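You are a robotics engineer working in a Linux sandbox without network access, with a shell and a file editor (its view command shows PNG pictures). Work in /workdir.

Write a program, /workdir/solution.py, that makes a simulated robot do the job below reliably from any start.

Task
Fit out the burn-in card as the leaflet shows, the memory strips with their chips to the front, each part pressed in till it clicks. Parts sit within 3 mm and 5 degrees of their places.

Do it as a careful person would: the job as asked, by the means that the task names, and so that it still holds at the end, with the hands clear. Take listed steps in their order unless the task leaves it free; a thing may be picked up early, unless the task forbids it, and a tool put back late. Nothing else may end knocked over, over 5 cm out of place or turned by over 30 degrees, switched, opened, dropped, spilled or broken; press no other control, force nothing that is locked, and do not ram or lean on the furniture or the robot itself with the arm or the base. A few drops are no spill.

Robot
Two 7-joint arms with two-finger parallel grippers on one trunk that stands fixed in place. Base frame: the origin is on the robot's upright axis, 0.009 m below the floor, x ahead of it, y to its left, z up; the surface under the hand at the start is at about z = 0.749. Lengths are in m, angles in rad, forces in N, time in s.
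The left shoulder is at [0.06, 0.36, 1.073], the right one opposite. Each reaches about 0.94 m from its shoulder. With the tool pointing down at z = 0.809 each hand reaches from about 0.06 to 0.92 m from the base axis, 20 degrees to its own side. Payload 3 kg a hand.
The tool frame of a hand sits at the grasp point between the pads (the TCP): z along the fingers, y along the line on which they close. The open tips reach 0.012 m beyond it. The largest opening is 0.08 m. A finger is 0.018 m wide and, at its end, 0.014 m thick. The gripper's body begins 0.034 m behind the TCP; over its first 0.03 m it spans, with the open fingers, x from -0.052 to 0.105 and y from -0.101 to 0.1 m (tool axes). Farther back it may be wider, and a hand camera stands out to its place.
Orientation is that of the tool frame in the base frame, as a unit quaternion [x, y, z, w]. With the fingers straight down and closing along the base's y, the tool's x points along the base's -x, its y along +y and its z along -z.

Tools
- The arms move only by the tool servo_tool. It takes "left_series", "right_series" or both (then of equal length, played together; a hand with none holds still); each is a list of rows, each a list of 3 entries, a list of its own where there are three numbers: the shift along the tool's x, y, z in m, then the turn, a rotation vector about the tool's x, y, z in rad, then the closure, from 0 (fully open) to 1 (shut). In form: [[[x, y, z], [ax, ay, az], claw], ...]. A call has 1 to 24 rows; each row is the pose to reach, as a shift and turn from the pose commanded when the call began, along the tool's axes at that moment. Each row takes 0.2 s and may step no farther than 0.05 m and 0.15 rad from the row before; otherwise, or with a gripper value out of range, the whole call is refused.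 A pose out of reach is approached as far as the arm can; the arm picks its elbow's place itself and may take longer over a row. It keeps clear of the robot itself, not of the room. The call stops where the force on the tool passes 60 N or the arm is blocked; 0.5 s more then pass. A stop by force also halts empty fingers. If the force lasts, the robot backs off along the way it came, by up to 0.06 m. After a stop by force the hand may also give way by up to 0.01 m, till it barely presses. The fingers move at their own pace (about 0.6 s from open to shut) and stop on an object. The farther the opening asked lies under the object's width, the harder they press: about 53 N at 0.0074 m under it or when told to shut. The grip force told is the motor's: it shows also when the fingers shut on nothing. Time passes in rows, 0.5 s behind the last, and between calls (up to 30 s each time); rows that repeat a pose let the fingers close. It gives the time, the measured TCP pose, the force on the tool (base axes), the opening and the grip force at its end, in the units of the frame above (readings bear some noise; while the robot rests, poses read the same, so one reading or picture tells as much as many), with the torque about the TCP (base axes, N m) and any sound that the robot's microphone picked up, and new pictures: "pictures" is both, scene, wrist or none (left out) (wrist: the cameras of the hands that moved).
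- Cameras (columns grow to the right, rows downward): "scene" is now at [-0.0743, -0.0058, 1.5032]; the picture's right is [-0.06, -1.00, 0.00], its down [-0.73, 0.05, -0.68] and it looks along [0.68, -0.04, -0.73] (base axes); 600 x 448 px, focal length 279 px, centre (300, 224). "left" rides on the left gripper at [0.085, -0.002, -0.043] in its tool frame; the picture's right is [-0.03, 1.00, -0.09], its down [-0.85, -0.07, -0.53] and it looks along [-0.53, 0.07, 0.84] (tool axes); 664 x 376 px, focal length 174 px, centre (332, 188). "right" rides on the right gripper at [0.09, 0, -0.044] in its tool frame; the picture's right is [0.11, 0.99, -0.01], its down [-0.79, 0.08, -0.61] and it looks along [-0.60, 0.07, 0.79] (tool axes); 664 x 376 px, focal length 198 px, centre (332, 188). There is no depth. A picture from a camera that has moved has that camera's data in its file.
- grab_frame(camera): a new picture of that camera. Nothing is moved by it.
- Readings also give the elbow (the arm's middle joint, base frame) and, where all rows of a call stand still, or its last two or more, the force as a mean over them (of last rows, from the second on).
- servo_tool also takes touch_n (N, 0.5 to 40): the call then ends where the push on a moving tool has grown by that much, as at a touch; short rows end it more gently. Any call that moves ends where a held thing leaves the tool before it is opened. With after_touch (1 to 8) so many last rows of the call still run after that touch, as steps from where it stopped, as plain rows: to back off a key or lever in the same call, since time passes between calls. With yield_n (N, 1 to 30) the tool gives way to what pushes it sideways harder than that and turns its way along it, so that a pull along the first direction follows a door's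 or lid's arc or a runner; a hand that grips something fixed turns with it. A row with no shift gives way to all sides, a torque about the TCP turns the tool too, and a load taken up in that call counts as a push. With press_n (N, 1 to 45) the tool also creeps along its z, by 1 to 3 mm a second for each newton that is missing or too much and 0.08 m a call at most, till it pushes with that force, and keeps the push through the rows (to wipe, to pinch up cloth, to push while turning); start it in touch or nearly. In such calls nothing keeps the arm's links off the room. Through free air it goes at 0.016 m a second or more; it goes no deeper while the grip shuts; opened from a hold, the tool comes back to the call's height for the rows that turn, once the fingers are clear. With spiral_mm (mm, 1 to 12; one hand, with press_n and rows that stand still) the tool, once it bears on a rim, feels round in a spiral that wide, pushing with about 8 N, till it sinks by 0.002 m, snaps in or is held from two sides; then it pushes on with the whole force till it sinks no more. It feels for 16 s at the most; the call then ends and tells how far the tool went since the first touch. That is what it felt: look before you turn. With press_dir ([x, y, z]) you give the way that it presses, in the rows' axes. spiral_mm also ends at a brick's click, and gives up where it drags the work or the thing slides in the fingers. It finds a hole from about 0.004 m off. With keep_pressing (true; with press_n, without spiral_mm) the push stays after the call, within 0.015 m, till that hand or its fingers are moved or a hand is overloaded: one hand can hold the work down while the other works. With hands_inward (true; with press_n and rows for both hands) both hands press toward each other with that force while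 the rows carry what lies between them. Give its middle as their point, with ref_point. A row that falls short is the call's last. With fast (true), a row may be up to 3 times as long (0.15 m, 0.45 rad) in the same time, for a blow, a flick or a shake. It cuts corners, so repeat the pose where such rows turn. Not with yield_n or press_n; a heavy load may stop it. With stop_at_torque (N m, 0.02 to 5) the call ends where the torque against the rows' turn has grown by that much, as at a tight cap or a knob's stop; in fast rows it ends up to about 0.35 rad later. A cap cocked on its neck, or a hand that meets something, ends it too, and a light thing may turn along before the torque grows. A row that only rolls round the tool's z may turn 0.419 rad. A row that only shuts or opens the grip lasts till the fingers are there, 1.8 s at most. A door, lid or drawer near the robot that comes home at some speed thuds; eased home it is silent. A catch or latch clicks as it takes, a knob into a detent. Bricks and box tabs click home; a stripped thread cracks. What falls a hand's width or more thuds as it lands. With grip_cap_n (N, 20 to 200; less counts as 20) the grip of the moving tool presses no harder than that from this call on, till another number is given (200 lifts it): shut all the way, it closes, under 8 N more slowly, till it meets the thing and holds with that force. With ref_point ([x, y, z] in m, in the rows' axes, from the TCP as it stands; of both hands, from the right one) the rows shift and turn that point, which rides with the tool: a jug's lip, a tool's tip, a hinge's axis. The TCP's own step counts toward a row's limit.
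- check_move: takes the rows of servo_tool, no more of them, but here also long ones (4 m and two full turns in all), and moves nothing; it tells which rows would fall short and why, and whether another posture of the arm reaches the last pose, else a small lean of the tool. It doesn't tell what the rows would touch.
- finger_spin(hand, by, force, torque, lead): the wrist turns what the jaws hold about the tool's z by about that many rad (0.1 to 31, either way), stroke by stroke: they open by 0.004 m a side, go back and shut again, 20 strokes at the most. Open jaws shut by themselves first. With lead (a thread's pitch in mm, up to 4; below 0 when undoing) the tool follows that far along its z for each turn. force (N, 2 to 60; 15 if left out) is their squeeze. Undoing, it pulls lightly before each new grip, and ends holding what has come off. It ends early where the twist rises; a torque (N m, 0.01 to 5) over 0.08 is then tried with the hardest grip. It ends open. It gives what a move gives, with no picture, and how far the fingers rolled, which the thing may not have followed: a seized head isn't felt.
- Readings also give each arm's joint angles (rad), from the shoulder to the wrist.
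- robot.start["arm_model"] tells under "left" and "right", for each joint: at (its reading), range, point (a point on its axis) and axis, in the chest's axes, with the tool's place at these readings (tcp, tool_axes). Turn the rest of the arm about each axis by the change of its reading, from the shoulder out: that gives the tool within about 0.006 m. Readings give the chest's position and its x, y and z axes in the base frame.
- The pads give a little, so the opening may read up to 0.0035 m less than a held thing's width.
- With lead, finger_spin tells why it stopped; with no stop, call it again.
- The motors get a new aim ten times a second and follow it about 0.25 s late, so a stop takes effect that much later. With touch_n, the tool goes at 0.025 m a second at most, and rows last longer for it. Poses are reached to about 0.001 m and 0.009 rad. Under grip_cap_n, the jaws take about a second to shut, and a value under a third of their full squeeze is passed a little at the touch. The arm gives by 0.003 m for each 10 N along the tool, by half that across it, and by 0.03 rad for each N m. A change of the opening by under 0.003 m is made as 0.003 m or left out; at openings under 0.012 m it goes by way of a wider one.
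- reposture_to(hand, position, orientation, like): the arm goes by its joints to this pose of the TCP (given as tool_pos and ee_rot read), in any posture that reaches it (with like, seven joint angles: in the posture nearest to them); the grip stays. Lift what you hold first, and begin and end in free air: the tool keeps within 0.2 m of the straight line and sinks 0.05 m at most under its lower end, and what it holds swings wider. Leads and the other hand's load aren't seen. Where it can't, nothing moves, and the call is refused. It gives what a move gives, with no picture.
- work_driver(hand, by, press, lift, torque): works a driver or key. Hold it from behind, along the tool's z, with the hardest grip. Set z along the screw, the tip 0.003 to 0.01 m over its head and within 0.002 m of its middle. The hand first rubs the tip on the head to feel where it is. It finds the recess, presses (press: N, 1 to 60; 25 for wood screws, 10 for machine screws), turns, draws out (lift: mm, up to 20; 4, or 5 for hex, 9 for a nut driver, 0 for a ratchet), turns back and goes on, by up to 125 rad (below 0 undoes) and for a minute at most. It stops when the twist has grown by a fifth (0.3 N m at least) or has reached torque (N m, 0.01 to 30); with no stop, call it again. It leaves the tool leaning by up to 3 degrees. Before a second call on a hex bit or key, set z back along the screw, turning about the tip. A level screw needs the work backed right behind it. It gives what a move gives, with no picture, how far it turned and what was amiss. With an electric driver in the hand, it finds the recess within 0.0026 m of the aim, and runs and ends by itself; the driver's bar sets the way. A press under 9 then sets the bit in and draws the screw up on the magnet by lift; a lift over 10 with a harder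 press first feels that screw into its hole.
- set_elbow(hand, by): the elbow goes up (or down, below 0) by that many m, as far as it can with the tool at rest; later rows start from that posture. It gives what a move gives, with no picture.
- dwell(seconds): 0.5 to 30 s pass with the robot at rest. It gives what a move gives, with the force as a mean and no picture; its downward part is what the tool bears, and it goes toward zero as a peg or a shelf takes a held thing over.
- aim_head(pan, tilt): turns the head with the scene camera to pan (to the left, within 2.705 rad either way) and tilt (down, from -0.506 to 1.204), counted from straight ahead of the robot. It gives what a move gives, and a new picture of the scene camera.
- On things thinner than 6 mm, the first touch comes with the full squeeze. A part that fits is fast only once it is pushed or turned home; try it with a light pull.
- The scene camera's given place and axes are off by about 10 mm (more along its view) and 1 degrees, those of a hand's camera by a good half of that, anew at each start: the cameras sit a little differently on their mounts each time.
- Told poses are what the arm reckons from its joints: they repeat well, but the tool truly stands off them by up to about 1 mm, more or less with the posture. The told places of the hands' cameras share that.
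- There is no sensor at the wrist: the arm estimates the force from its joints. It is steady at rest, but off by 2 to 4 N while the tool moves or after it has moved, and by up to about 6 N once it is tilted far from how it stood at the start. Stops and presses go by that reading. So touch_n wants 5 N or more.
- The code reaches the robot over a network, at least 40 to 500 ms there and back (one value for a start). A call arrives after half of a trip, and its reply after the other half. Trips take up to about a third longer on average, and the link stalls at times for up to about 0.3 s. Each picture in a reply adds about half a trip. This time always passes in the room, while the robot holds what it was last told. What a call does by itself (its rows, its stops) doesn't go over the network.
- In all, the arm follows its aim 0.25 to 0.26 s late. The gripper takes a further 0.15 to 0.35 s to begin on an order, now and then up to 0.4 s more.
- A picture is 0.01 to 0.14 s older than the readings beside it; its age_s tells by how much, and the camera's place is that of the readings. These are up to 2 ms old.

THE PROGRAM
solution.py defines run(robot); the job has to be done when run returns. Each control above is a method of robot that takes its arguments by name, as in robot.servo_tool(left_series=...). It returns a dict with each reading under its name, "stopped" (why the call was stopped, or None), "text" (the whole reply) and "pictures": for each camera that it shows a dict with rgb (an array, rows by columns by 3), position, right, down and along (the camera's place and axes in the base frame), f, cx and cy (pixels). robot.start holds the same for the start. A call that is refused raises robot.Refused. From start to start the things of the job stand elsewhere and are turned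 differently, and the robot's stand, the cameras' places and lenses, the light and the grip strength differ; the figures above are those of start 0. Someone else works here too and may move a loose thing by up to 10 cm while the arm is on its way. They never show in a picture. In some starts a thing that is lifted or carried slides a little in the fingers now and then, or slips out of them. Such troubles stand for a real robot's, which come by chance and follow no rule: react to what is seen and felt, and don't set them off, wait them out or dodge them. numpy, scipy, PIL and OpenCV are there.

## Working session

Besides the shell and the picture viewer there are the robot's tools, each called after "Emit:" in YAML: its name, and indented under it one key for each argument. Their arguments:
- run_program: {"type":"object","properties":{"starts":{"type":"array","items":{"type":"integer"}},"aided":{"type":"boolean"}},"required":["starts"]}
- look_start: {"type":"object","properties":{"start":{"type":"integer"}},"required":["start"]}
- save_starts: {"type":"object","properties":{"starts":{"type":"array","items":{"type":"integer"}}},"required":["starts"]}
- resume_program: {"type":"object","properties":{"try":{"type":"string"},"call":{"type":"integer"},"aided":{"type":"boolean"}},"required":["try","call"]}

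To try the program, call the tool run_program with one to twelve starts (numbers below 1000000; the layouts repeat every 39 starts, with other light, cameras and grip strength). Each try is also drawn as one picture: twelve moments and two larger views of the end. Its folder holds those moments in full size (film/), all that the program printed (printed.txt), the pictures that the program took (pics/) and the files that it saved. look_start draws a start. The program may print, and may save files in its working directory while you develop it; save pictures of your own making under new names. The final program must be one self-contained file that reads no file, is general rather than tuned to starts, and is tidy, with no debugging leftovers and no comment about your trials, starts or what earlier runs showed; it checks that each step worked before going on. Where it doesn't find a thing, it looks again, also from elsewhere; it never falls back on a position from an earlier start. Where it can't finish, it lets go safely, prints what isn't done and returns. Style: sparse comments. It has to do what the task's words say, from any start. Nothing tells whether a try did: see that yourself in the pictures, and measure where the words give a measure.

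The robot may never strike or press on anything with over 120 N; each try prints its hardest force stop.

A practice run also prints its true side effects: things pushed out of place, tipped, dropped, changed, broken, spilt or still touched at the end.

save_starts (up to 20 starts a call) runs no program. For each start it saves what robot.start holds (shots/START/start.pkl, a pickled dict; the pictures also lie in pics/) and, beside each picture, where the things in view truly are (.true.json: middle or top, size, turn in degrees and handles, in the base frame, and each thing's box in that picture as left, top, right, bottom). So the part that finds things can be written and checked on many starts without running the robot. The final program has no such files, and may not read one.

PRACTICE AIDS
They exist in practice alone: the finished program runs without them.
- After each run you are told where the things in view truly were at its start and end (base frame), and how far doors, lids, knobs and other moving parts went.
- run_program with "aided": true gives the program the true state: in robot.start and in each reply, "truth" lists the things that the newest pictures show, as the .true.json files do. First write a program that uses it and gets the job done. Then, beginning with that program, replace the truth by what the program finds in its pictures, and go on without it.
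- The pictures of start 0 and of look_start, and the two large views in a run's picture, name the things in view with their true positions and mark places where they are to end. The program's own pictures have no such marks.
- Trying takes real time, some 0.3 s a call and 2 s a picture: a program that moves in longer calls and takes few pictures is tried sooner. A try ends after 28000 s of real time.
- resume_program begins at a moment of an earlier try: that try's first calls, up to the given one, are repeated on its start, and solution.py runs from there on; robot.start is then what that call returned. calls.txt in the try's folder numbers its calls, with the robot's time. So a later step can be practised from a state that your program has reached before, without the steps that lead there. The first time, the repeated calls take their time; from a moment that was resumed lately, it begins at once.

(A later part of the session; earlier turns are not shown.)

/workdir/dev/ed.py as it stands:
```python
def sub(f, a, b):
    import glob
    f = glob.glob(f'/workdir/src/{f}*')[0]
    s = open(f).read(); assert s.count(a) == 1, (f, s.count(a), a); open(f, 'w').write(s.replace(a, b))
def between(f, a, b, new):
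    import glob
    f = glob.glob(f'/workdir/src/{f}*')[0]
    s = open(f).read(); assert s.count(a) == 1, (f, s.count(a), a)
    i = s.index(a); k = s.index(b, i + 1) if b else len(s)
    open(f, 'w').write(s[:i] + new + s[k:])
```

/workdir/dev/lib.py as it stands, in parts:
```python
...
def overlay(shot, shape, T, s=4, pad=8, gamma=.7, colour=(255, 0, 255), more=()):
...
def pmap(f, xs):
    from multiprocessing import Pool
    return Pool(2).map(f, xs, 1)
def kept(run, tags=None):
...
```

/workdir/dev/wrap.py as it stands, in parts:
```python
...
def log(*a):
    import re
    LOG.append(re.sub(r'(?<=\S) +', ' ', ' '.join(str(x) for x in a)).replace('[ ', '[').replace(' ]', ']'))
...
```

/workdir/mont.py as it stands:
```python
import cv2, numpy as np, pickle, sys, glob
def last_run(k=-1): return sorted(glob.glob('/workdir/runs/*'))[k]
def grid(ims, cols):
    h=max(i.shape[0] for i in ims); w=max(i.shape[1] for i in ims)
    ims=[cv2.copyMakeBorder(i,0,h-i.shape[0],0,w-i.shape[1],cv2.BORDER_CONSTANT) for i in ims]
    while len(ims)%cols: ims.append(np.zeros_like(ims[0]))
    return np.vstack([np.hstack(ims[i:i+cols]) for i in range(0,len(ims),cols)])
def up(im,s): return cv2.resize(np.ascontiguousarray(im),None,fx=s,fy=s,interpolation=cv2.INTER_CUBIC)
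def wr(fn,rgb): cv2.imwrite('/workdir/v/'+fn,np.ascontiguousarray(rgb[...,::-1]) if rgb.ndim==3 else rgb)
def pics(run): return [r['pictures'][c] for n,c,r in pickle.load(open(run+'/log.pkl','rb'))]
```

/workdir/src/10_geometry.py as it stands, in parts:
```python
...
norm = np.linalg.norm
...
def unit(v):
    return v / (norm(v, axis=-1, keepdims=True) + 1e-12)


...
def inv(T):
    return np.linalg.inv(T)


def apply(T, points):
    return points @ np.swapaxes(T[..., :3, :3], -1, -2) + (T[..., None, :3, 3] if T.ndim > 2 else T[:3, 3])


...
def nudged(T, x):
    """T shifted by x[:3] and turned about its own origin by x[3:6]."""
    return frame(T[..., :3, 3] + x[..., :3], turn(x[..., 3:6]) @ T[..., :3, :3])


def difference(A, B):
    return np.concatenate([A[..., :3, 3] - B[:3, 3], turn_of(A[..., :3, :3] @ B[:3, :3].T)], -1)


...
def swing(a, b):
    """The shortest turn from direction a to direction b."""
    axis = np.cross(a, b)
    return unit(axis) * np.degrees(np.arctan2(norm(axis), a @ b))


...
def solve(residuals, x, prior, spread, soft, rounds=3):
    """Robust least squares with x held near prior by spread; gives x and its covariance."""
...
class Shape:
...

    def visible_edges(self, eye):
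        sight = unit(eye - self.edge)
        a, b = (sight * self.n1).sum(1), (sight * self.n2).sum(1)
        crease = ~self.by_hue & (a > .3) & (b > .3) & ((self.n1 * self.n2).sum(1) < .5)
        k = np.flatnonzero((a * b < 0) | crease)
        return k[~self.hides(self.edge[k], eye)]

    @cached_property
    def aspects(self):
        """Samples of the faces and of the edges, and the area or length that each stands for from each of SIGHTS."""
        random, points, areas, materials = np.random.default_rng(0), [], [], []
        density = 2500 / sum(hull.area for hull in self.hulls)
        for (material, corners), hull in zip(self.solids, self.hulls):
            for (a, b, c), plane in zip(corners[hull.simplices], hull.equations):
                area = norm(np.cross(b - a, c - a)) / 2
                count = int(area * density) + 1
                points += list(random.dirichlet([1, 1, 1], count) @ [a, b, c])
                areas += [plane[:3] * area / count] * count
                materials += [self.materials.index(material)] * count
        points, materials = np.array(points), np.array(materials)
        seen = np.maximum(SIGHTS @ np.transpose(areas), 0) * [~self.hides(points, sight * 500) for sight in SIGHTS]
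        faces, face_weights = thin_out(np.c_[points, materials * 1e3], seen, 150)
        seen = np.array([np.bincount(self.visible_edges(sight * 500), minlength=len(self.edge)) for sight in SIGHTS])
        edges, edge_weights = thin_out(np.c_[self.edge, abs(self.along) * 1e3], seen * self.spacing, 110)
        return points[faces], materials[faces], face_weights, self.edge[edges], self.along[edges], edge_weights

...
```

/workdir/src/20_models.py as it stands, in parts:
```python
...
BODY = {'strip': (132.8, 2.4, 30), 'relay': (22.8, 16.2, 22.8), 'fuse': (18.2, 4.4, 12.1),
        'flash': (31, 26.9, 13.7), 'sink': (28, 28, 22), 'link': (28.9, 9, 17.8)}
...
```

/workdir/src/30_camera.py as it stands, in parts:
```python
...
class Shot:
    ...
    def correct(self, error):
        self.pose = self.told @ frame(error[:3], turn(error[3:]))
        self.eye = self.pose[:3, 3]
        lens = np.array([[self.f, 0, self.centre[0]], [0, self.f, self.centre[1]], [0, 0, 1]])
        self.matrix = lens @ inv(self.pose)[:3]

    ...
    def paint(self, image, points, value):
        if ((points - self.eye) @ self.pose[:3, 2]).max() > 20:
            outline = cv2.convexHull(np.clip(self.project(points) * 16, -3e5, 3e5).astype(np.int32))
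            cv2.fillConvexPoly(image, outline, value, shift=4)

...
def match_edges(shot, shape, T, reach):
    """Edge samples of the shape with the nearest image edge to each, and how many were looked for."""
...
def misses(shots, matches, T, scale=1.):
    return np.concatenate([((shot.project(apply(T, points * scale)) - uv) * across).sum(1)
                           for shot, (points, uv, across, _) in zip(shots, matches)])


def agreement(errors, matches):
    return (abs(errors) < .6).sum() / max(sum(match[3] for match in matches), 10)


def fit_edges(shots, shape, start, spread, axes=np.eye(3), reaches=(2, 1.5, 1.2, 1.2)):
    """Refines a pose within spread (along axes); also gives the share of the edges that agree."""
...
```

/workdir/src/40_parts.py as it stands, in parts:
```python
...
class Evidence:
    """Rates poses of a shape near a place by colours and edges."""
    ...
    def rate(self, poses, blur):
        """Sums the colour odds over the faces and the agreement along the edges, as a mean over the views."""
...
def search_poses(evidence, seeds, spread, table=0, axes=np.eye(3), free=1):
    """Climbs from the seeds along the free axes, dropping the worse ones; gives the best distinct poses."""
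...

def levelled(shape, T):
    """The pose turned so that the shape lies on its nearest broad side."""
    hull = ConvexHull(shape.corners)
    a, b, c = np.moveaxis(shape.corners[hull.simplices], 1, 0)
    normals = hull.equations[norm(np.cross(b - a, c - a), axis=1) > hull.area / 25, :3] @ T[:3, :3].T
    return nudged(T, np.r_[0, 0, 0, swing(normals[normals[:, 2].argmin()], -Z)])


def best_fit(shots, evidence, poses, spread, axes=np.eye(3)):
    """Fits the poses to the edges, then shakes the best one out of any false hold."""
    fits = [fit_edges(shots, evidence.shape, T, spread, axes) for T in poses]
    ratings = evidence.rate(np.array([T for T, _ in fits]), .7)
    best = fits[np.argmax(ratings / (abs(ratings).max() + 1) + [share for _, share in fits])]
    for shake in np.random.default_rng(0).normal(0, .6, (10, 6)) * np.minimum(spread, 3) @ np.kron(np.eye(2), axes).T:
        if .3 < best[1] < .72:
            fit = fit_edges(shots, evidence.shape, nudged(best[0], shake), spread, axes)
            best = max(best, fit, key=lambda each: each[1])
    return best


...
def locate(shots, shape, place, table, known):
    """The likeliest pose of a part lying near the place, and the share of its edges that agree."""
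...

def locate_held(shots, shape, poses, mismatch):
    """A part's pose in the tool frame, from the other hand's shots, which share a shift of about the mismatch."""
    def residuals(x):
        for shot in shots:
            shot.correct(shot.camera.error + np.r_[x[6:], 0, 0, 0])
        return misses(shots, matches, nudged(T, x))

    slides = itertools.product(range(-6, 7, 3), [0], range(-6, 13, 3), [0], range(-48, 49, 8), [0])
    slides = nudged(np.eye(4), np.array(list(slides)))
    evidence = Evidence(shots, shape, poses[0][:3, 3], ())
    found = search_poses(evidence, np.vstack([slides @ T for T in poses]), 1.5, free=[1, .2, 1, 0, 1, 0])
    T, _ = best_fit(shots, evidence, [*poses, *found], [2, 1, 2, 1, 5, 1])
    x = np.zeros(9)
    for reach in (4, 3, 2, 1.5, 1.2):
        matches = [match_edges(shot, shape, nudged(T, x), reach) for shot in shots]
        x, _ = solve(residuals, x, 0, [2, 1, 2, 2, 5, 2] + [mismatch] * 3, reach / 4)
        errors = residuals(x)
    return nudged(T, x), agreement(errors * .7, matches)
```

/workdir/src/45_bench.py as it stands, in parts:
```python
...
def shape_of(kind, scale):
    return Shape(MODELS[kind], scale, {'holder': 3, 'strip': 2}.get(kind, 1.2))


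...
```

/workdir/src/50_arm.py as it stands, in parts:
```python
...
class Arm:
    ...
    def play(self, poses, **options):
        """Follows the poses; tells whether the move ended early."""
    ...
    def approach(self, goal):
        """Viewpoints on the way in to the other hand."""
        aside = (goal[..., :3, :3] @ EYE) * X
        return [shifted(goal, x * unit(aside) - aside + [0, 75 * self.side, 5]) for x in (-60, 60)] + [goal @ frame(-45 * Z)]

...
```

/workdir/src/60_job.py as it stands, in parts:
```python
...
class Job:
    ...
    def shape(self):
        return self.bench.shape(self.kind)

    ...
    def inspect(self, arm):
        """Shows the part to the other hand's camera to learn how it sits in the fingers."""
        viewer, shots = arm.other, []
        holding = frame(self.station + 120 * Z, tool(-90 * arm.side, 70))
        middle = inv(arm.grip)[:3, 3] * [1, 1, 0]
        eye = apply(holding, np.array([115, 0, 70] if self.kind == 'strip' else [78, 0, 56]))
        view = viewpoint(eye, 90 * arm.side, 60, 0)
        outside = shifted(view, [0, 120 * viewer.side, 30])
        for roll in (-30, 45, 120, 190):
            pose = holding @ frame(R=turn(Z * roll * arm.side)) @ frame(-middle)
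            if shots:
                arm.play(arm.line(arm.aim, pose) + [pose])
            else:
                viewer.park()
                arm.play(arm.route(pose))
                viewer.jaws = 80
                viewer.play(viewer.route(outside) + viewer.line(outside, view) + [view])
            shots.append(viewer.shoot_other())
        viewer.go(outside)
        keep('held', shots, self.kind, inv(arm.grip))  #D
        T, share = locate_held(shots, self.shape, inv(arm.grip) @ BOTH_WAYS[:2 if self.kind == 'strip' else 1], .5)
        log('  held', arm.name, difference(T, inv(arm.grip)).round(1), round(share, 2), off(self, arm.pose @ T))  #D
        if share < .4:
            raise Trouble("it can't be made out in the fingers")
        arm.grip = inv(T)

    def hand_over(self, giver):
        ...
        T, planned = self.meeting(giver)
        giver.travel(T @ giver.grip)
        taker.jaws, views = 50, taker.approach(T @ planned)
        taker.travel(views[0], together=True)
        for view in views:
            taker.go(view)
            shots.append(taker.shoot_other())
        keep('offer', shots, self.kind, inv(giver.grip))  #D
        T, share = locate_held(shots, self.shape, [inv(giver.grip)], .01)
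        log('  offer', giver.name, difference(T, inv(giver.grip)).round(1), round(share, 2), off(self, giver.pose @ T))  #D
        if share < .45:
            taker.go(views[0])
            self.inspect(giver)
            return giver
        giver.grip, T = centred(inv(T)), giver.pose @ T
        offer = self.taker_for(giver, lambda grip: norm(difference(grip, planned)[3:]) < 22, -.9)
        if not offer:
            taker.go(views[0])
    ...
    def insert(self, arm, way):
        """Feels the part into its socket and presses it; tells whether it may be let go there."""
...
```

```bash
cd /workdir && cat > dev/kindstat.py <<'E'
import re,glob,sys
for f in sorted(glob.glob(f'runs/{sys.argv[2]}*/log.txt')):
    kind=None;s=''
    for l in open(f):
        m=re.match(r'(\w+) \(.*\) t ',l)
        if m:
            if s: print(f[5:8],f[14:-8],s)
            kind=m[1];s=''
        if kind!=sys.argv[1]: continue
        if m:=re.match(r'  pick (\w)\w+ ([\d.]+) (rough)? ?w (\d+) tilt \d+ grip \[(.*?)\].*tilt (\S+)',l): s+=f"p{m[2]}{'R' if m[3] else ''} w{m[4]} {[round(float(x)) for x in m[5].split()]} {m[6]} ".replace(', ',',')
        if m:=re.match(r'  closed (\S+) (\S+)',l): s+=f'c{m[2]} '
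        if m:=re.match(r'  offer .*tilt (\S+)',l): s+=f'o{m[1]} '
        if m:=re.match(r'  touch .*tilt (\d+)',l): s+=f'x{m[1]}'
        if m:=re.match(r'  pressed (\w)',l): s+=m[1]+' '
        if l.startswith('TROUBLE'): s+=l[8:22]
E
python3 dev/kindstat.py fuse '02[234]'
```

```text
022 2 p10.5 w17 [0,-10,0] 87/90 c16.7 it can't be fi
022 2 p8.9 w17 [0,-11,-10] 87/87 c15.8 o44/46 c4.2 x3T 
022 2 it wasn't foun
022 2 p9.5 w17 [0,-12,-8] 87/77 c15.8 o45/40 c16.7 x5T 
022 3 p13.9R w18 [0,11,-3] 87/87 c17.0 it has to be l
022 3 p8.2 w17 [0,10,-10] 87/87 c15.5 o46/46 c3.5 x1x1x1x1x1x1T 
022 3 p9.0 w17 [0,-10,-10] 87/87 c15.5 o44/43 c3.5 x0x0x0F x2x2T 
022 4 p9.9 w18 [0,11,-7] 87/87 c16.7 o33/31 c17.6 x2T 
022 4 p11.7 w18 [0,12,0] 87/90 c17.6 it can't be fi
022 4 p8.4 w18 [0,-10,-10] 87/87 c16.7 o47/49 c4.1 x1x1T 
022 5 p9.5 w18 [0,-12,-8] 87/77 c16.2 o50/53 c17.7 x3x3T 
022 5 p8.8 w18 [0,-10,-10] 87/87 c16.2 o47/47 c3.6 x1T 
023 10 p9.6 w18 [0,-11,-10] 87/90 c17.0 o43/42 o41/36 c17.8 x3T 
023 10 p7.5 w18 [0,-8,-10] 102/103 c17.0 o53/53 c4.4 x2T 
023 11 p18.1R w23 [1,-13,4] 87/77 c17.5 it has to be l
023 11 p8.7 w18 [0,-10,-10] 87/87 c16.8 it slipped out
023 11 p7.8 w18 [0,-10,-10] 87/87 c16.8 o46/45 c4.0 x1T 
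023 11 p9.1 w18 [0,-12,-8] 87/77 c16.8 it slipped out
023 11 it wasn't foun
023 11 p7.6 w18 [0,10,-10] 87/87 c16.8 o48/47 c4.0 x2x1x1T 
023 6 p16.8R w22 [0,-13,-3] 87/90 c17.6 it has to be l
023 6 p8.3 w18 [0,-10,-10] 87/87 c16.6 o46/45 c4.2 x0T 
023 6 p14.9R w24 [3,12,-4] 103/106 c17.6 it has to be l
023 6 p8.2 w18 [0,-10,-10] 87/87 c16.6 o46/47 c4.2 x0T 
023 7 p7.0 w17 [0,-10,-10] 87/87 c15.7 o44/61 c3.9 x14F x1x1T 
023 7 p14.1 w17 [0,-12,2] 87/77 it was moved

023 7 it wasn't foun
023 7 p13.6 w17 [0,-8,11] 87/77 c16.5 it can't be fi
023 7 p7.3 w17 [0,-10,-10] 87/87 c15.7 o44/58 c3.6 x3T 
023 8 p9.9 w18 [0,11,-7] 87/77 c16.5 o41/44 c17.8 x3x2x2x2x2x2it slipped out
023 8 p13.5 w18 [0,10,8] 87/87 something is i
023 8 p14.8 w18 [0,10,8] 87/77 something is i
023 8 p16.2 w18 [0,7,13] 87/77 something is i
023 8 p13.2 w18 [0,8,12] 87/77 something is i
023 8 p9.5 w18 [0,-11,-10] 87/82 c16.5 it slipped out
023 8 it wasn't foun
023 8 p12.7 w18 [0,-11,2] 87/87 c17.5 it can't be fi
023 9 p9.6 w18 [0,-10,-10] 87/87 c16.8 o40/38 c17.9 x2x2T 
023 9 p9.0 w18 [0,-10,-10] 87/87 c16.8 o47/45 c4.3 it slipped out
023 9 it wasn't foun
023 9 p7.6 w18 [0,10,-10] 87/90 c16.8 o42/57 c4.7 x2T 
024 12 p8.3 w18 [0,-10,-10] 87/87 c16.5 o44/42 c3.8 x1T 
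024 12 p7.6 w18 [0,-10,-10] 87/87 c16.5 o44/46 c3.8 x1T 
024 13 p9.0 w18 [0,-12,-8] 87/77 c16.2 o44/31 c17.2 x13x14F it doesn't cli
024 13 p8.8 w18 [0,-10,-10] 86/77 c20.8 the fingers mi
024 13 p10.6 w18 [0,-10,-10] 86/87 c20.8 the fingers mi
024 13 p12.7 w18 [0,-13,-6] 86/87 c16.2 o31/29 c17.5 x2x3x3T 
024 13 p9.5 w18 [0,-12,-8] 87/77 c16.2 o44/32 c17.2 x12x13F it doesn't cli
024 13 it wasn't foun
024 13 p15.8R w22 [0,-13,3] 87/77 c16.2 it has to be l
024 13 p8.8 w18 [0,10,-10] 87/90 c16.2 o44/42 c0.0 the fingers mi
024 13 p8.2 w18 [0,-10,-10] 87/87 c16.2 o46/47 c3.6 x1T 
024 14 p7.3 w18 [0,-10,-10] 87/87 c16.9 o44/42 c4.1 x2T 
024 14 p7.8 w18 [0,10,-10] 87/87 c16.9 o46/46 c4.2 x1T 
024 9 p11.0 w18 [0,-12,-8] 87/77 c16.8 o44/46 c17.9 x2T 
024 9 p8.8 w18 [0,-10,-10] 87/90 c16.8 o44/45 c4.3 x2T 
```

```bash
cd /workdir && cat > /tmp/t.py <<'E'
import sys; sys.path.insert(0,'/workdir/dev')
from lib import *
ims=[]
for st in (13,7):
    scale,K=kept(st,['offer'])
    shots,kind,T0=[k for k in K if k[1]=='fuse'][0]; sh=shape_of(kind,scale)
    T,s=locate_held(shots,sh,[T0],.01); print(difference(T,T0),s)
    ev=Evidence(shots,sh,T[:3,3],())
    for a in range(-20,21,4):
        F,s=fit_edges(shots,sh,nudged(T,np.r_[0,0,0,0,a,0]),[2,1,2,1,.01,1]); print(a,round(s,2),round(ev.rate(F[None],.7)[0]),end=' | ')
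    print()
    ims+=[overlay(s,sh,T,6,10,colour=None) for s in shots]+[overlay(shots[0],sh,T,6,10)]
wr('a.png',grid(ims,4))
E
python3 /tmp/t.py
```

```text
[-0.45  0.22  0.99 -0.54 -4.32  0.22] 0.8595505617977528
-20 0.31 164 | -16 0.41 305 | -12 0.61 217 | -8 0.63 233 | -4 0.6 251 | 0 0.75 275 | 4 0.7 284 | 8 0.74 273 | 12 0.75 277 | 16 0.5 255 | 20 0.46 201 | 
[-1.32  0.34 -1.52  0.19 15.8   1.17] 0.6893203883495146
-20 0.66 301 | -16 0.57 291 | -12 0.56 276 | -8 0.55 368 | -4 0.59 357 | 0 0.66 396 | 4 0.61 266 | 8 0.6 228 | 12 0.59 218 | 16 0.65 192 | 20 0.29 177 | 
```

View /workdir/v/a.png

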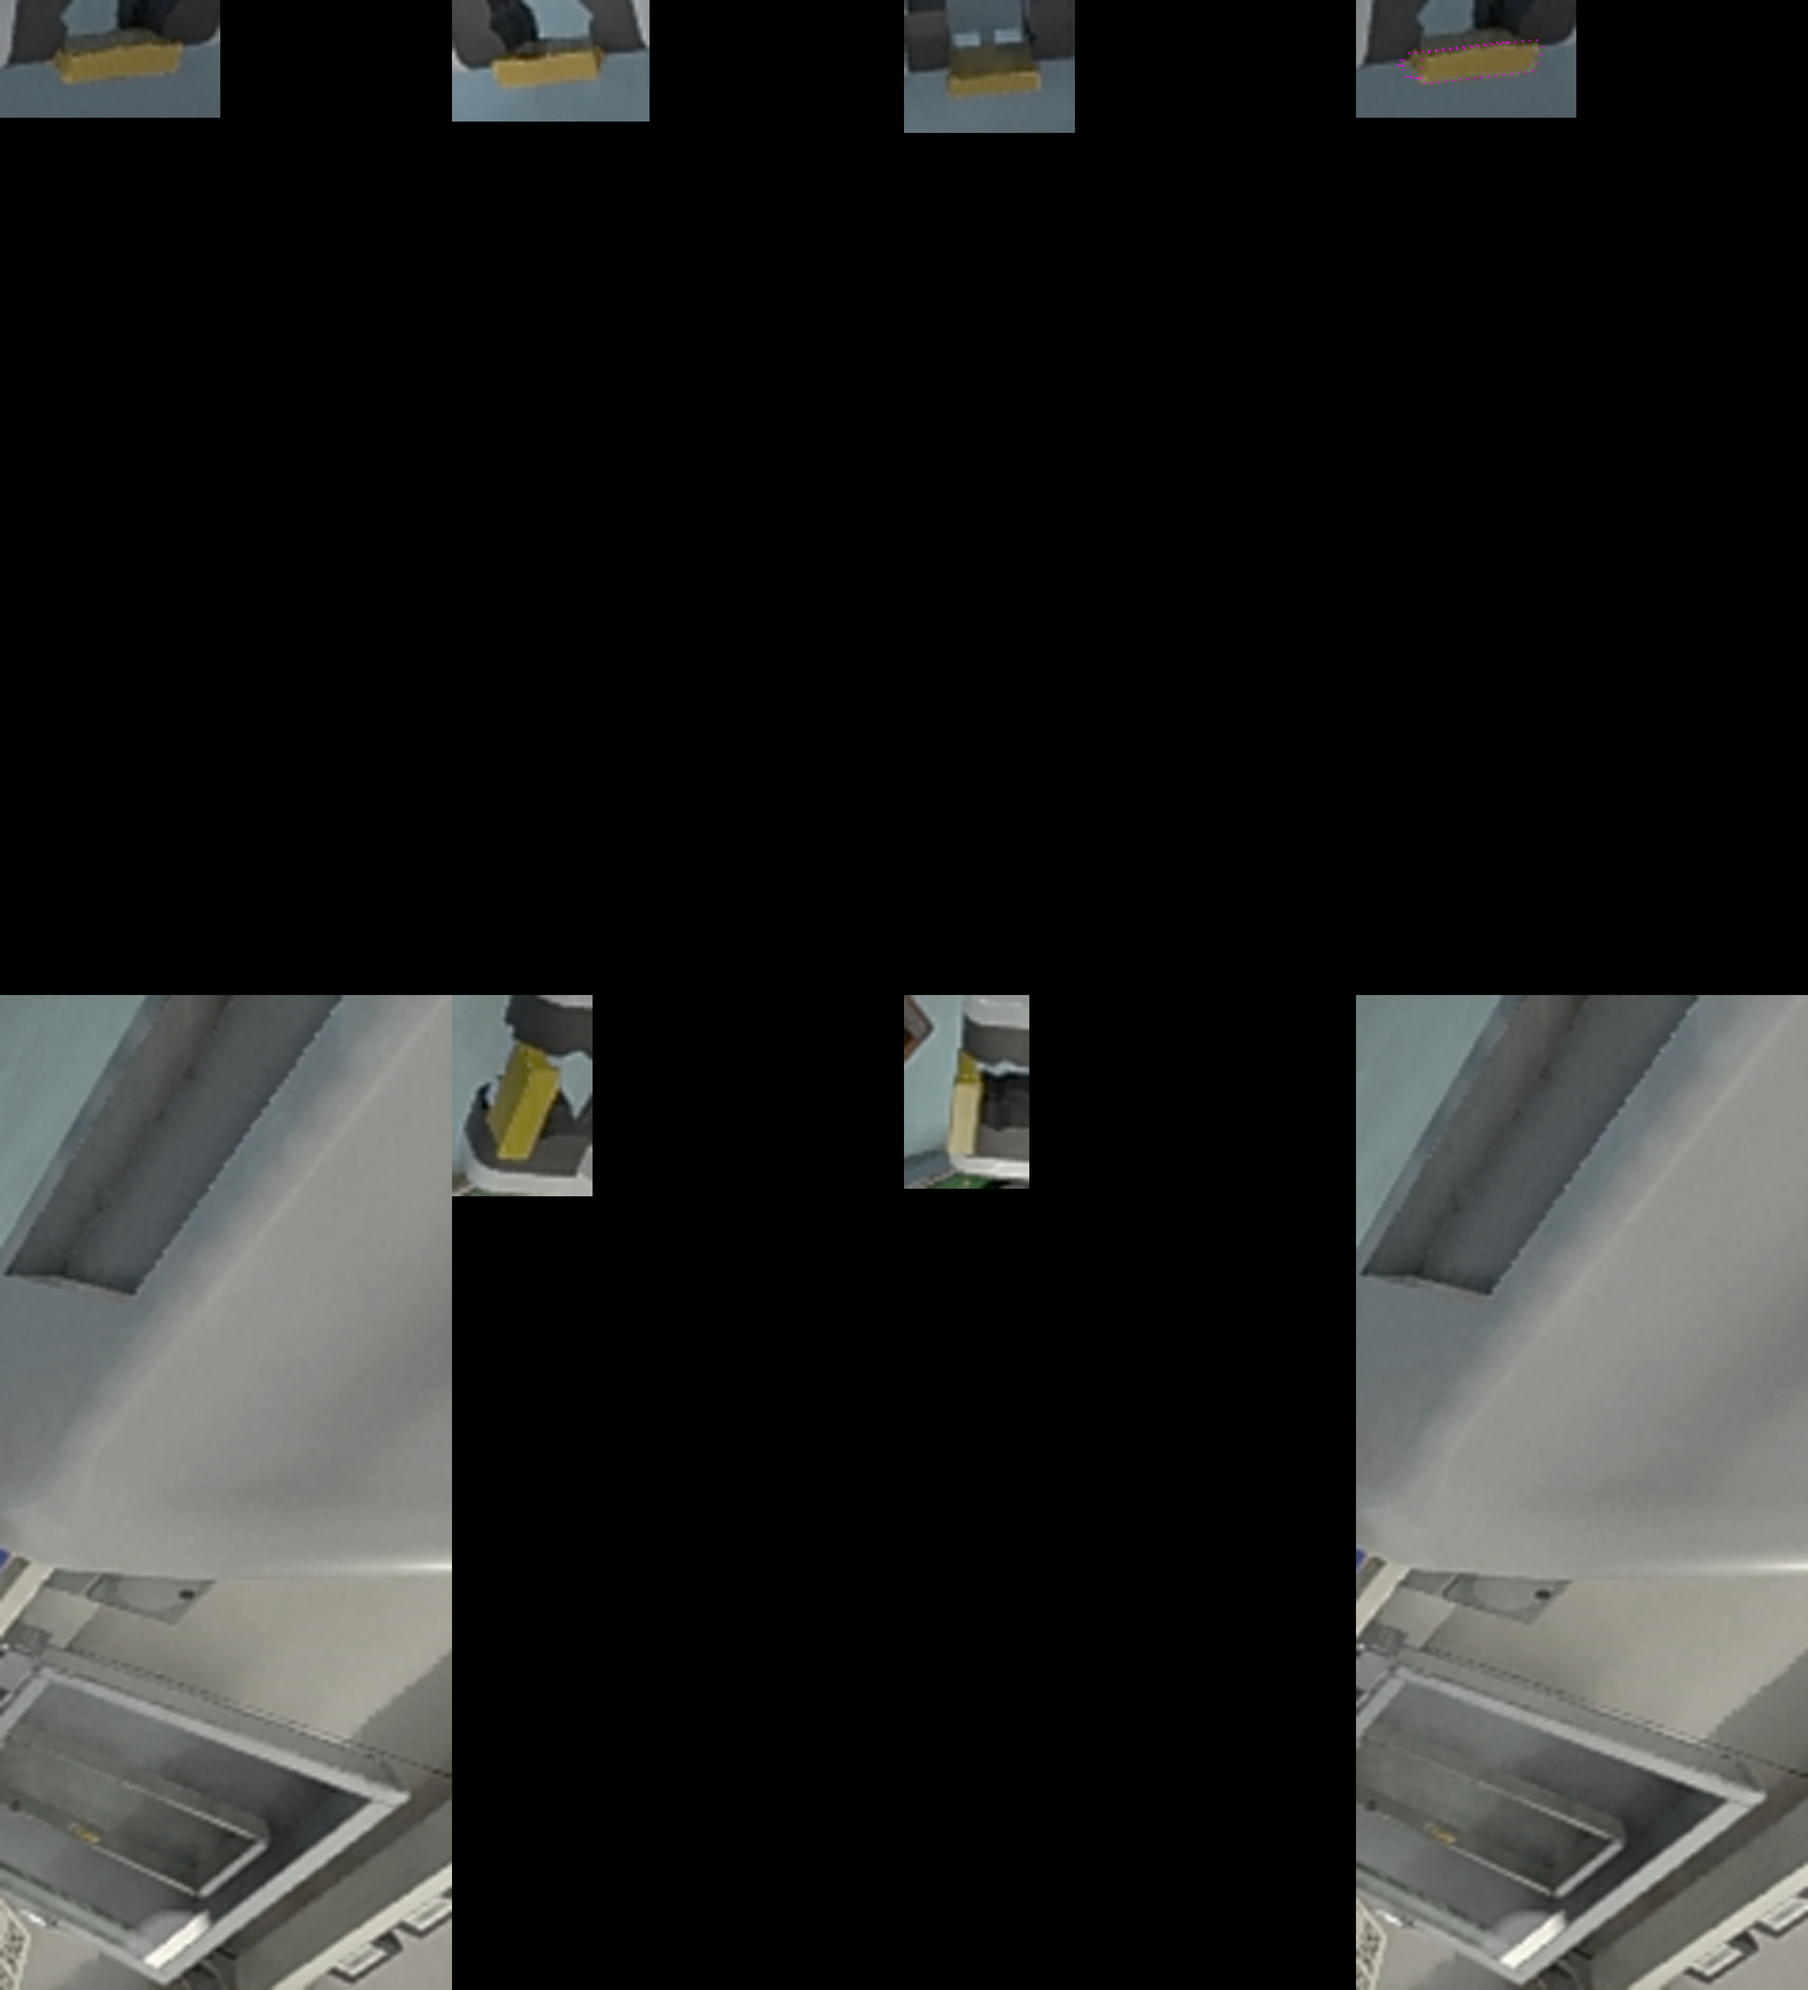

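```bash
cd /workdir && cat > /tmp/t.py <<'E'
import sys,re; sys.path.insert(0,'/workdir/dev')
from lib import *
def one(r):
    scale,K=kept(r,['offer']); L=[l for l in open(r+'/log.txt') if l.startswith('  offer ')]; out=[]
    for (shots,kind,T0),l in zip(K,L):
        sh=shape_of(kind,scale)
        F,s0=fit_edges(shots,sh,T0,[2,1,2,1,1.5,1],reaches=(3,2,1.5,1.2))
        T,s=locate_held(shots,sh,[T0],.01); _,s1=fit_edges(shots,sh,T,[.3]*6,reaches=(1.2,))
        ev=Evidence(shots,sh,T[:3,3],()); a=ev.rate(np.array([F,T]),.7)
        d=difference(T,F)
        if norm(d[:3])>1.5 or norm(d[3:])>5: out.append(f"{r[5:]} {kind} {d[[0,2,4]].round(1)} s {s0:.2f} {s1:.2f} r {a.round()} {l[l.index('off ['):].strip() if 'off [' in l else ''}")
    return out+[len(K)]
O=pmap(one,sorted(glob.glob('runs/02[234]*')))
print(sum(o[-1] for o in O))
for o in O:
    for l in o[:-1]: print(l)
E
python3 /tmp/t.py
```

```text
79
022_start2 fuse [-0.1 -0.4  4.7] s 0.56 0.66 r [227. 330.] off [-0.3 0.5 -0.4] yaw -0 tilt 45/40
022_start2 link [ 1.3  1.9 -5.2] s 0.55 0.60 r [884. 885.] off [0.4 -2.9 -1.] yaw 2 tilt 52/56
022_start3 relay [-2.7  2.2 10.9] s 0.58 0.70 r [814. 841.] off [-0.4 -2. -0.1] yaw 2 tilt 25/35
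022_start3 fuse [-1.7  0.  -2.4] s 0.68 0.61 r [379. 373.] off [-0.4 -2.6 -2.] yaw -1 tilt 46/46
022_start3 fuse [-1.7  0.1 -1.9] s 0.47 0.52 r [379. 362.] off [0.2 -2. -0.9] yaw -2 tilt 44/43
022_start3 link [ 2.1  2.  -3. ] s 0.48 0.58 r [349. 293.] off [-1.1 -4. -2.7] yaw -0 tilt 24/27
022_start4 fuse [-2.6  0.8  2.3] s 0.65 0.74 r [208. 228.] off [-0.9 1.4 -1.] yaw 1 tilt 47/49
022_start5 fuse [-1.9  2.1 11.7] s 0.48 0.76 r [222. 244.] off [0.2 -3.1 -0.3] yaw 1 tilt 50/53
023_start10 relay [-1.7  1.9  5.6] s 0.50 0.62 r [929. 895.] off [-0.5 -2. -0.7] yaw 2 tilt 42/49
023_start10 fuse [-1.1 -0.5 -5.9] s 0.63 0.65 r [371. 484.] off [0.1 -1. -1.4] yaw 0 tilt 43/42
023_start10 fuse [-5.4  3.9  3.4] s 0.28 0.63 r [ 65. 201.] off [0.9 -1.3 -1.3] yaw 0 tilt 53/53
023_start7 fuse [ 0.1 -1.3 15.6] s 0.69 0.64 r [361. 392.] off [-0.2 -1.5 -1.9] yaw 1 tilt 44/61
023_start7 fuse [ 0.2 -1.2 12.7] s 0.66 0.57 r [362. 393.] off [0.2 1.7 -2.] yaw 0 tilt 44/58
023_start8 relay [ 1.3 -0.3  1.5] s 0.74 0.75 r [418. 442.] off [-0.8 -0.4 -0.1] yaw -1 tilt 52/54
023_start8 fuse [-0.7  1.2 11. ] s 0.50 0.72 r [325. 350.] off [0.1 -0.9 0.1] yaw 1 tilt 41/44
023_start9 strip [0.4 0.6 1. ] s 0.38 0.48 r [612. 694.] off [0.6 1.1 -2.] yaw 1 tilt 43/44
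023_start9 relay [-0.5  1.1  5.7] s 0.54 0.58 r [1208. 1224.] off [-0.1 0.5 -0.8] yaw -1 tilt 37/43
023_start9 fuse [ 0.1 -1.5 13. ] s 0.58 0.66 r [394. 441.] off [-0.4 -2.5 -3.1] yaw 1 tilt 42/57
023_start9 link [-1.   1.1  3.9] s 0.55 0.53 r [1086. 1066.] off [-0.1 -3.4 -1.6] yaw -0 tilt 44/49
024_start12 fuse [-1.8  0.1 -3.1] s 0.66 0.73 r [426. 409.] off [-0.9 -1.3 -1.] yaw -1 tilt 44/42
024_start12 fuse [ 1.3 -0.2  1.5] s 0.50 0.68 r [416. 401.] off [-2.3 1.4 1.1] yaw -2 tilt 44/46
024_start13 relay [-1.5  1.1 15.1] s 0.43 0.64 r [1063. 1182.] off [-0.1 2. -0.8] yaw 0 tilt 28/38
024_start13 fuse [-2.3  0.1 -5. ] s 0.69 0.80 r [185. 171.] off [-0.3 -2.1 -1.8] yaw -2 tilt 44/42
024_start13 fuse [-2.4 -0.3  0.4] s 0.63 0.70 r [180. 195.] off [0. -1.6 -2.1] yaw -0 tilt 46/47
024_start13 link [ 1.6 -0.2  4.1] s 0.66 0.71 r [391. 378.] off [-1.3 0.5 -0.3] yaw 1 tilt 45/50
024_start14 fuse [-2.1  0.2 -3.8] s 0.68 0.78 r [418. 398.] off [0.4 -2. -1.7] yaw -1 tilt 44/42
024_start14 link [ 1.5 -0.2  4. ] s 0.71 0.80 r [710. 755.] off [-0.9 0.6 -0.] yaw -0 tilt 47/51
024_start9 relay [-0.9  1.2  5.3] s 0.54 0.61 r [1247. 1233.] off [0.2 1.2 -1.6] yaw -0 tilt 38/43
024_start9 fuse [-0.6  1.5 10.4] s 0.54 0.67 r [554. 560.] off [-0.1 -2.4 -0.2] yaw -1 tilt 44/46
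024_start9 link [-0.4  0.2 -6.6] s 0.50 0.55 r [996. 996.] off [-0. -2. -2.] yaw 0 tilt 45/41
```

```bash
cd /workdir && cat > /tmp/e.py <<'E'
import sys; sys.path.insert(0,'/workdir/dev')
from ed import *
between('40', 'def locate_held(', '', '''def locate_held(shots, shape, poses, mismatch, play):
    """A part's pose in the tool frame, from the other hand's shots, which share a shift of about the mismatch.

    It may have slid from one of the poses, and turned between the pads by up to the play."""
    def residuals(x):
        for shot in shots:
            shot.correct(shot.camera.error + np.r_[x[6:], 0, 0, 0])
        return misses(shots, matches, nudged(T, x))

    slides = itertools.product(range(-6, 7, 3), [0], range(-6, 13, 3), [0], range(-play, play + 1, 8), [0])
    slides, spread = nudged(np.eye(4), np.array(list(slides))), [2, 1, 2, 1, .3 + play / 10, 1]
    evidence = Evidence(shots, shape, poses[0][:3, 3], ())
    found = search_poses(evidence, np.vstack([slides @ T for T in poses]), 1.5, free=[1, .2, 1, 0, play / 48, 0])
    T, _ = best_fit(shots, evidence, [*poses, *found], spread)
    x = np.zeros(9)
    for reach in (4, 3, 2, 1.5, 1.2):
        matches = [match_edges(shot, shape, nudged(T, x), reach) for shot in shots]
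        x, _ = solve(residuals, x, 0, spread + [mismatch] * 3, reach / 4)
        errors = residuals(x)
    return nudged(T, x), agreement(errors * .7, matches)
''')
between('40', 'def levelled(', '\n\ndef best_fit', '''def levelled(shape, T):
    """The pose turned so that the shape lies on the nearest side on which it can rest."""
    normals = shape.resting_sides @ T[:3, :3].T
    return nudged(T, np.r_[0, 0, 0, swing(normals[normals[:, 2].argmin()], -Z)])
''')
sub('10', '''    @cached_property
    def aspects(self):''', '''    @cached_property
    def resting_sides(self):
        """The normals of the hull's broad sides over which the origin lies."""
        hull = ConvexHull(self.corners)
        a, b, c = np.moveaxis(self.corners[hull.simplices], 1, 0)
        normals, offsets = hull.equations[:, :3], hull.equations[:, 3]
        stable = (offsets - offsets[:, None] * normals @ normals.T).max(1) < .01
        return normals[stable & (norm(np.cross(b - a, c - a), axis=1) > hull.area / 25)]

    @cached_property
    def aspects(self):''')
sub('60', "BOTH_WAYS[:2 if self.kind == 'strip' else 1], .5)", "BOTH_WAYS[:2 if self.kind == 'strip' else 1], .5, 48)")
sub('60', """        T, share = locate_held(shots, self.shape, [inv(giver.grip)], .01)
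""", """        slid, turned = (locate_held(shots, self.shape, [inv(giver.grip)], .01, play) for play in (0, 48))
        T, share = turned if turned[1] > slid[1] + .2 else slid
""")
sub('50', "x * unit(aside) - aside +", "x * unit(aside) - .5 * aside +")
E
python3 /tmp/e.py; cat > /tmp/t.py <<'E'
import sys,re; sys.path.insert(0,'/workdir/dev')
from lib import *
for k in BODY: print(k,np.unique(np.degrees(np.arccos(-shape_of(k,1.).resting_sides[:,2])).round()))
def one(r):
    scale,K=kept(r,['offer']); L=[l for l in open(r+'/log.txt') if l.startswith('  offer ')]; out=[]
    for (shots,kind,T0),l in zip(K,L):
        sh=shape_of(kind,scale)
        F,s0=locate_held(shots,sh,[T0],.01,0)
        T,s1=locate_held(shots,sh,[T0],.01,48)
        d=difference(T,F)
        if s1>s0+.08 or s0<.6: out.append(f"{r[5:]} {kind} {difference(F,T0)[[0,2,4]].round(1)} {d[[0,2,4]].round(1)} s {s0:.2f} {s1:.2f} {l[l.index('off ['):].strip() if 'off [' in l else ''}")
    return out+[len(K)]
O=pmap(one,sorted(glob.glob('runs/02[234]*')))
print(sum(o[-1] for o in O))
for o in O:
    for l in o[:-1]: print(l)
E
python3 /tmp/t.py
```

```text
strip [90.]
relay [  0.  90. 180.]
fuse [ 87. 180.]
flash [  0.  52.  57.  92.  97. 180.]
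sink [  0.  90. 180.]
link [ 90. 180.]
79
022_start3 relay [-0.4  1.2 -0. ] [-1.1  0.7 11.2] s 0.67 0.82 off [-0.4 -2. -0.1] yaw 2 tilt 25/35
022_start5 fuse [ 0.2  1.6 -0.2] [-2.2  0.7 12.1] s 0.53 0.80 off [0.2 -3.1 -0.3] yaw 1 tilt 50/53
023_start11 relay [ 0.5 -0.9  0.4] [-0.1 -0.5  3.9] s 0.58 0.84 off [-0.8 0.1 -1.] yaw -1 tilt 54/56
023_start6 fuse [ 0.9 -0.8 -0. ] [ 0.7 -0.1  0.8] s 0.78 0.87 off [-1.1 -1. 1.1] yaw 1 tilt 46/47
023_start8 fuse [-1.3  1.  -0.1] [-0.6  1.2 12. ] s 0.57 0.78 off [0.1 -0.9 0.1] yaw 1 tilt 41/44
023_start9 strip [0.8 1.1 0.4] [ 0. -0.  0.] s 0.59 0.58 off [0.6 1.1 -2.] yaw 1 tilt 43/44
023_start9 fuse [-0.9 -0.4  0.2] [-0.8  0.2 -3.2] s 0.62 0.81 off [-1. -2. -1.4] yaw -0 tilt 47/45
024_start13 relay [-1.3  1.5 -0.1] [-1.   0.6 15.3] s 0.55 0.73 off [-0.1 2. -0.8] yaw 0 tilt 28/38
024_start13 fuse [-0.4  0.7  0.3] [-0.1  0.3 -4.6] s 0.78 0.87 off [0.8 -2.3 -1.4] yaw -1 tilt 44/31
024_start14 link [ 0.8  1.7 -0.1] [ 0.1 -0.5  5.9] s 0.64 0.88 off [-0.9 0.6 -0.] yaw -0 tilt 47/51
024_start9 fuse [ 0.1  0.3 -0.2] [-0.7  1.6 11.4] s 0.70 0.79 off [-0.1 -2.4 -0.2] yaw -1 tilt 44/46
024_start9 link [-1.2 -0.8 -0.3] [-0.3  0.4 -8.4] s 0.53 0.69 off [-0. -2. -2.] yaw 0 tilt 45/41
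```

```bash
cd /workdir && grep -n "TROUBLE" runs/024_start9/log.txt | cut -c1-40 | tr '\n' ';'; echo; grep -v "^holder\|reposture\|   ->\|  change\|  taker\|^leads\|track\|  strip\|confirm\|  down" runs/024_start9/log.txt | grep -m1 -B16 -A46 "TROUBLE it doesn't click" | cut -c1-130
```

```text
20:TROUBLE it has to be laid in the open;115:TROUBLE it doesn't click in;174:TROUBLE it doesn't go into its socke;194:TROUBLE it slipped out of the finger;278:TROUBLE it slipped out of the finger;307:TROUBLE it wasn't found where a hand;344:TROUBLE it slipped out of the finger;354:TROUBLE it has to be laid in the ope;410:TROUBLE it has to be laid in the ope;420:TROUBLE it slipped out of the finger;
   push [2.6 -0.8 10.4] [-1. -2. 18.] 1.5
  pressed True [-1. 0.6 1.4 -0.2 -0.1 -0.1]
  fitted off [-0.6 -0.4 0.8] yaw -0 tilt 2/0
relay (83, 60, 7.3) t 725.5
  locate [501.84 56.49 737.61] 0.57 off [76.3 -166.6 4.4] yaw 35 tilt 90/47
  pick right 5.9 w 16 tilt 27 grip [1.2 0. 14.99] off [76.3 -166.6 4.4] yaw 35 tilt 90/47
  closed 16.2 16.8 26.1 [1.6 -0.2 3.3]
  seat cost [2.69 inf]
  touch (0, 0) [1. 0.4 3.5 0.1 -0.4 -0.2] [-2.9 1.4 5.7] off [-204.9 -86.9 -26.2] yaw -79 tilt 90/0
   push [1.5 0.9 6.4] [-2. 4. 10.] 3.3
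   push [2. 2.2 10.1] [-4. 4. 17.] 2.1
   push [3.1 3.7 14.2] [-4. 7. 23.] 0.6
   push [2.4 1.5 8.3] [-1. 4. 10.] -11.9
  pressed False [-2.1 1.6 -11.8 -0.1 -0.1 -0.1]
  fingertips -0.7941215455899737
   push [0.7 -0. -0.2] [0. 1. 1.] -7.2
TROUBLE it doesn't click in
relay (83, 60, 7.3) t 823.2
  locate [778.6 -24.93 759.72] 0.42 off [-202.6 -87.6 -18.1] yaw 68 tilt 90/58
  locate [577.42 -111.44 740.59] 0.58 off [-0.1 -1.3 -0.6] yaw -1 tilt 90/90
  pick left 6.3 w 23 tilt 10 grip [0. 7.15 -8.89] off [-0.1 -1.3 -0.6] yaw -1 tilt 90/90
  closed 22.8 22.2 25.9 [0.8 1.6 0.]
  seat cost [inf inf]
  meeting [0. 0. 70.] [2.2, None, None, 2.1, None, None] [0. -2.22 12.61] [0. 0.17 -0.98]
  offer left [-1.4 0.1 0.8 1.2 5.8 -1.3] 0.77 off [0.2 1.2 -1.6] yaw -0 tilt 38/43
  closed 22.8 22.2 25.8 [-1.4 -0.2 0.8]
  seat cost [1.72 inf]
  held right [-0.6 0. 0.9 0.5 6.4 -1.3] 0.74 off [-0.1 -0. -1.] yaw -0 tilt 55/54
  seat cost [2.68 inf]
  touch (0, 0) [-0.3 0.6 14.5 -0.2 -0. 0.3] [2.3 1.3 -5.3] off [-0.6 -0.4 -0.5] yaw -1 tilt 1/0
  touch (0, -1.2) [-1.4 0.3 14.7 -0.2 -0.3 0.3] [1.3 0.5 -5.] off [-0.6 -1.1 -0.7] yaw -1 tilt 1/0
  touch (0, 1.2) [0.9 0.4 14.4 -0.1 -0.3 0.3] [1.5 0.3 -4.7] off [0.1 -0.2 -0.4] yaw -1 tilt 1/0
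  touch (1.2, 0) [-0.1 -1.9 14.5 -0.1 -0.3 0.3] [2.3 0.7 -4.] off [0.1 -0.9 -0.5] yaw -1 tilt 1/0
  touch (-1.2, 0) [-1.4 0.2 14.6 -0.1 -0.3 0.3] [1.4 1. -4.5] off [0.4 -1. -0.6] yaw -1 tilt 1/0
  touch (0, 0) [-0.7 -1.4 14.8 -0.2 -0. 0.3] [0.4 -0.3 -4.1] off [-0.2 -0.4 -0.8] yaw -1 tilt 0/0
  held right [0.2 0.1 -0.5 0.3 0.3 0.3] 0.77 off [-0. 0.1 -1.2] yaw -0 tilt 54/54
  seat cost [2.72 inf]
  touch (0, 0) [0.1 -1.4 15.1 -0.2 -0. -0.] [1.5 1.4 -6.1] off [0.6 -0.7 -0.9] yaw -0 tilt 1/0
  touch (0, -1.2) [-0.3 -2.2 15. -0.2 -0. -0.] [0.6 2.8 -7.6] off [0. -0.9 -0.8] yaw -0 tilt 1/0
  touch (0, 1.2) [0.8 0.3 14.9 -0.3 -0.3 -0.] [-0.1 3.1 -6.8] off [-0.1 -0.3 -0.7] yaw -0 tilt 1/0
  touch (1.2, 0) [-0.1 -1.5 14.8 -0.3 -0.3 -0.] [-1.2 0.8 -6.6] off [-0.2 -0.5 -0.6] yaw -0 tilt 1/0
  touch (-1.2, 0) [-0.6 1.1 15.1 -0. -0.3 0.] [0.2 0.2 -3.8] off [0.3 -1.2 -0.9] yaw -0 tilt 1/0
  touch (0, 0) [-1. -1.4 15.1 -0. -0.3 0.] [1. -0.6 -4.1] off [0.7 -0.7 -0.9] yaw -0 tilt 1/0
  held right [0.3 -0.1 0.1 -0.7 0.1 0.3] 0.82 off [0.5 0.5 -0.5] yaw -1 tilt 54/54
  seat cost [2.64 inf]
  touch (0, 0) [0.2 -1.3 14.8 0.2 -0.2 0.4] [-1.6 1.9 -6.7] off [0.6 -0.7 -0.6] yaw -1 tilt 1/0
  touch (0, -1.2) [-0.9 -1.1 14.8 0.2 0.1 0.4] [-0.4 1.4 -6.5] off [0.8 0.1 -0.6] yaw -1 tilt 0/0
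  touch (0, 1.2) [2.2 -0.5 14.6 0.2 0.1 0.4] [-0.2 -0.4 -7.5] off [0.7 -0.5 -0.4] yaw -1 tilt 0/0
  touch (1.2, 0) [1.9 -2.2 14.5 0.2 0.1 0.4] [-1.3 0.4 -9.2] off [-0. -0.8 -0.3] yaw -1 tilt 0/0
  touch (-1.2, 0) [1.6 0.9 14.7 0.2 -0.2 0.4] [-1.7 0.8 -8.] off [0.2 -0.9 -0.5] yaw -1 tilt 1/0
  touch (0, 0) [1.9 -0.4 14.6 0.2 -0.2 0.4] [-0.5 -0.3 -7.3] off [0.9 -0.6 -0.4] yaw -1 tilt 1/0
  held right [-0.2 -0. 0.1 0.1 0.5 0.1] 0.81 off [0.3 0.6 -1.] yaw -0 tilt 54/53
  seat cost [2.83 inf]
  touch (0, 0) [-0.2 0.2 14.2 0.1 -0.3 -0.3] [0. 0.8 -4.7] off [0.1 -0. -0.2] yaw -0 tilt 1/0
  touch (0, -1.2) [-0.6 -0.1 14.4 0.1 -0.3 -0.3] [-2.7 1.6 -5.3] off [0.5 -0.7 -0.4] yaw -0 tilt 1/0
  touch (0, 1.2) [2.3 1. 14.3 0.1 -0.3 -0.3] [-2.1 1.8 -4.7] off [0.6 -0.8 -0.3] yaw -0 tilt 1/0
  touch (1.2, 0) [2.2 -0.8 14.4 0.1 -0.3 -0.3] [-2.1 -0.5 -5.6] off [-0.3 -0. -0.4] yaw -0 tilt 1/0
  touch (-1.2, 0) [1.7 1.2 14.4 0.1 0.1 -0.3] [0.1 0.2 -5.3] off [0.3 -0.1 -0.4] yaw -0 tilt 1/0
  touch (0, 0) [1.5 -0.2 14.5 0.1 0.1 -0.3] [-0.9 0.8 -5.] off [0.5 -0.7 -0.5] yaw -0 tilt 1/0
  held right [0.5 -0. 1. -0.1 1.5 0.3] 0.78 off [-0.3 0.2 -0.9] yaw -0 tilt 52/51
TROUBLE it doesn't go into its socket
relay (83, 60, 7.3) t 1405.8
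  locate [502.75 56.74 750.34] 0.75 off [0.3 -0.7 -0.3] yaw -0 tilt 0/0
```

```bash
cd /workdir && cat > /tmp/t.py <<'E'
import sys,re; sys.path.insert(0,'/workdir/dev')
from lib import *
KS=['relay','fuse','flash','sink','link']
def colour(shots,sh,T):
    px=[]
    for s in shots:
        m=np.zeros_like(s.open); s.paint(m,apply(T,sh.solids[0][1]),1)
        px.append((s.rgb*s.camera.gain)[cv2.erode(m,None)*s.open>0])
    px=np.vstack(px)
    return np.median(px,0) if len(px) else np.zeros(3)
def one(r):
    scale,K=kept(r,['look']); out=[]
    K=[k for k in K if k[1]!='strip']; L=[]; kind=None
    for l in open(r+'/log.txt'):
        if m:=re.match(r'(\w+) .* t [\d.]+$',l): kind=m[1]
        if l.startswith('  locate') and kind!='strip': L.append(l)
    for (shots,kind,place,table,known),l in zip(K,L):
        m=re.match(r'  locate \[.*?\] ([\d.]+) off \[(.*?)\]',l)
        if not m or float(m[1])<.45: continue
        d=norm([float(x) for x in m[2].split()])
        F={k:locate(shots,shape_of(k,scale),place,table,known) for k in KS}
        out.append((r[5:],kind,round(d),{k:round(float(F[k][1]),2) for k in KS},colour(shots,shape_of(kind,scale),F[kind][0])))
    return out
O=sum(pmap(one,sorted(glob.glob('runs/02[34]*'))),[])
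pickle.dump(O,open('/tmp/rivals.pkl','wb'))
for k in KS:
    G=[o for o in O if o[1]==k and o[2]<8]
    print(k,len(G),'own',np.percentile([o[3][k] for o in G],[0,10,50]),{r:max(o[3][r] for o in G) for r in KS if r!=k},'min lead',min(o[3][k]-max(v for r,v in o[3].items() if r!=k) for o in G))
    c=np.array([o[4] for o in G]); print('   hue',np.percentile((c[:,1]-c[:,2])/(c[:,0]-c[:,2]+1e-3),[0,50,100]))
for o in O:
    if o[2]>=8: print(o)
E
time python3 /tmp/t.py
```

```text
relay 15 own [0.58 0.6  0.72] {'fuse': 0.34, 'flash': 0.28, 'sink': 0.4, 'link': 0.33} min lead 0.23999999999999994
   hue [0.28 0.4  0.52]
fuse 42 own [0.5  0.54 0.67] {'relay': 0.44, 'flash': 0.27, 'sink': 0.38, 'link': 0.34} min lead 0.07
   hue [0.71 0.79 0.93]
flash 25 own [0.52 0.65 0.78] {'relay': 0.45, 'fuse': 0.61, 'sink': 0.59, 'link': 0.45} min lead 0.06
   hue [0.24 0.46 0.63]
sink 12 own [0.52 0.55 0.67] {'relay': 0.27, 'fuse': 0.35, 'flash': 0.49, 'link': 0.24} min lead 0.19999999999999996
   hue [0.39 0.57 0.87]
link 28 own [0.67 0.68 0.81] {'relay': 0.56, 'fuse': 0.46, 'flash': 0.28, 'sink': 0.39} min lead 0.10999999999999999
   hue [-0.24  0.03  0.21]
('023_start8', 'fuse', 173, {'relay': 0.36, 'fuse': 0.49, 'flash': 0.75, 'sink': 0.32, 'link': 0.23}, array([114.12,  79.1 ,  38.67], dtype=float32))
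('024_start13', 'fuse', 159, {'relay': 0.4, 'fuse': 0.51, 'flash': 0.86, 'sink': 0.38, 'link': 0.25}, array([112.39,  81.93,  47.65], dtype=float32))
('024_start9', 'relay', 183, {'relay': 0.57, 'fuse': 0.27, 'flash': 0.18, 'sink': 0.3, 'link': 0.86}, array([176.47,  47.33,  43.75], dtype=float32))
real	3m1.871s
user	5m20.710s
sys	0m1.446s
```

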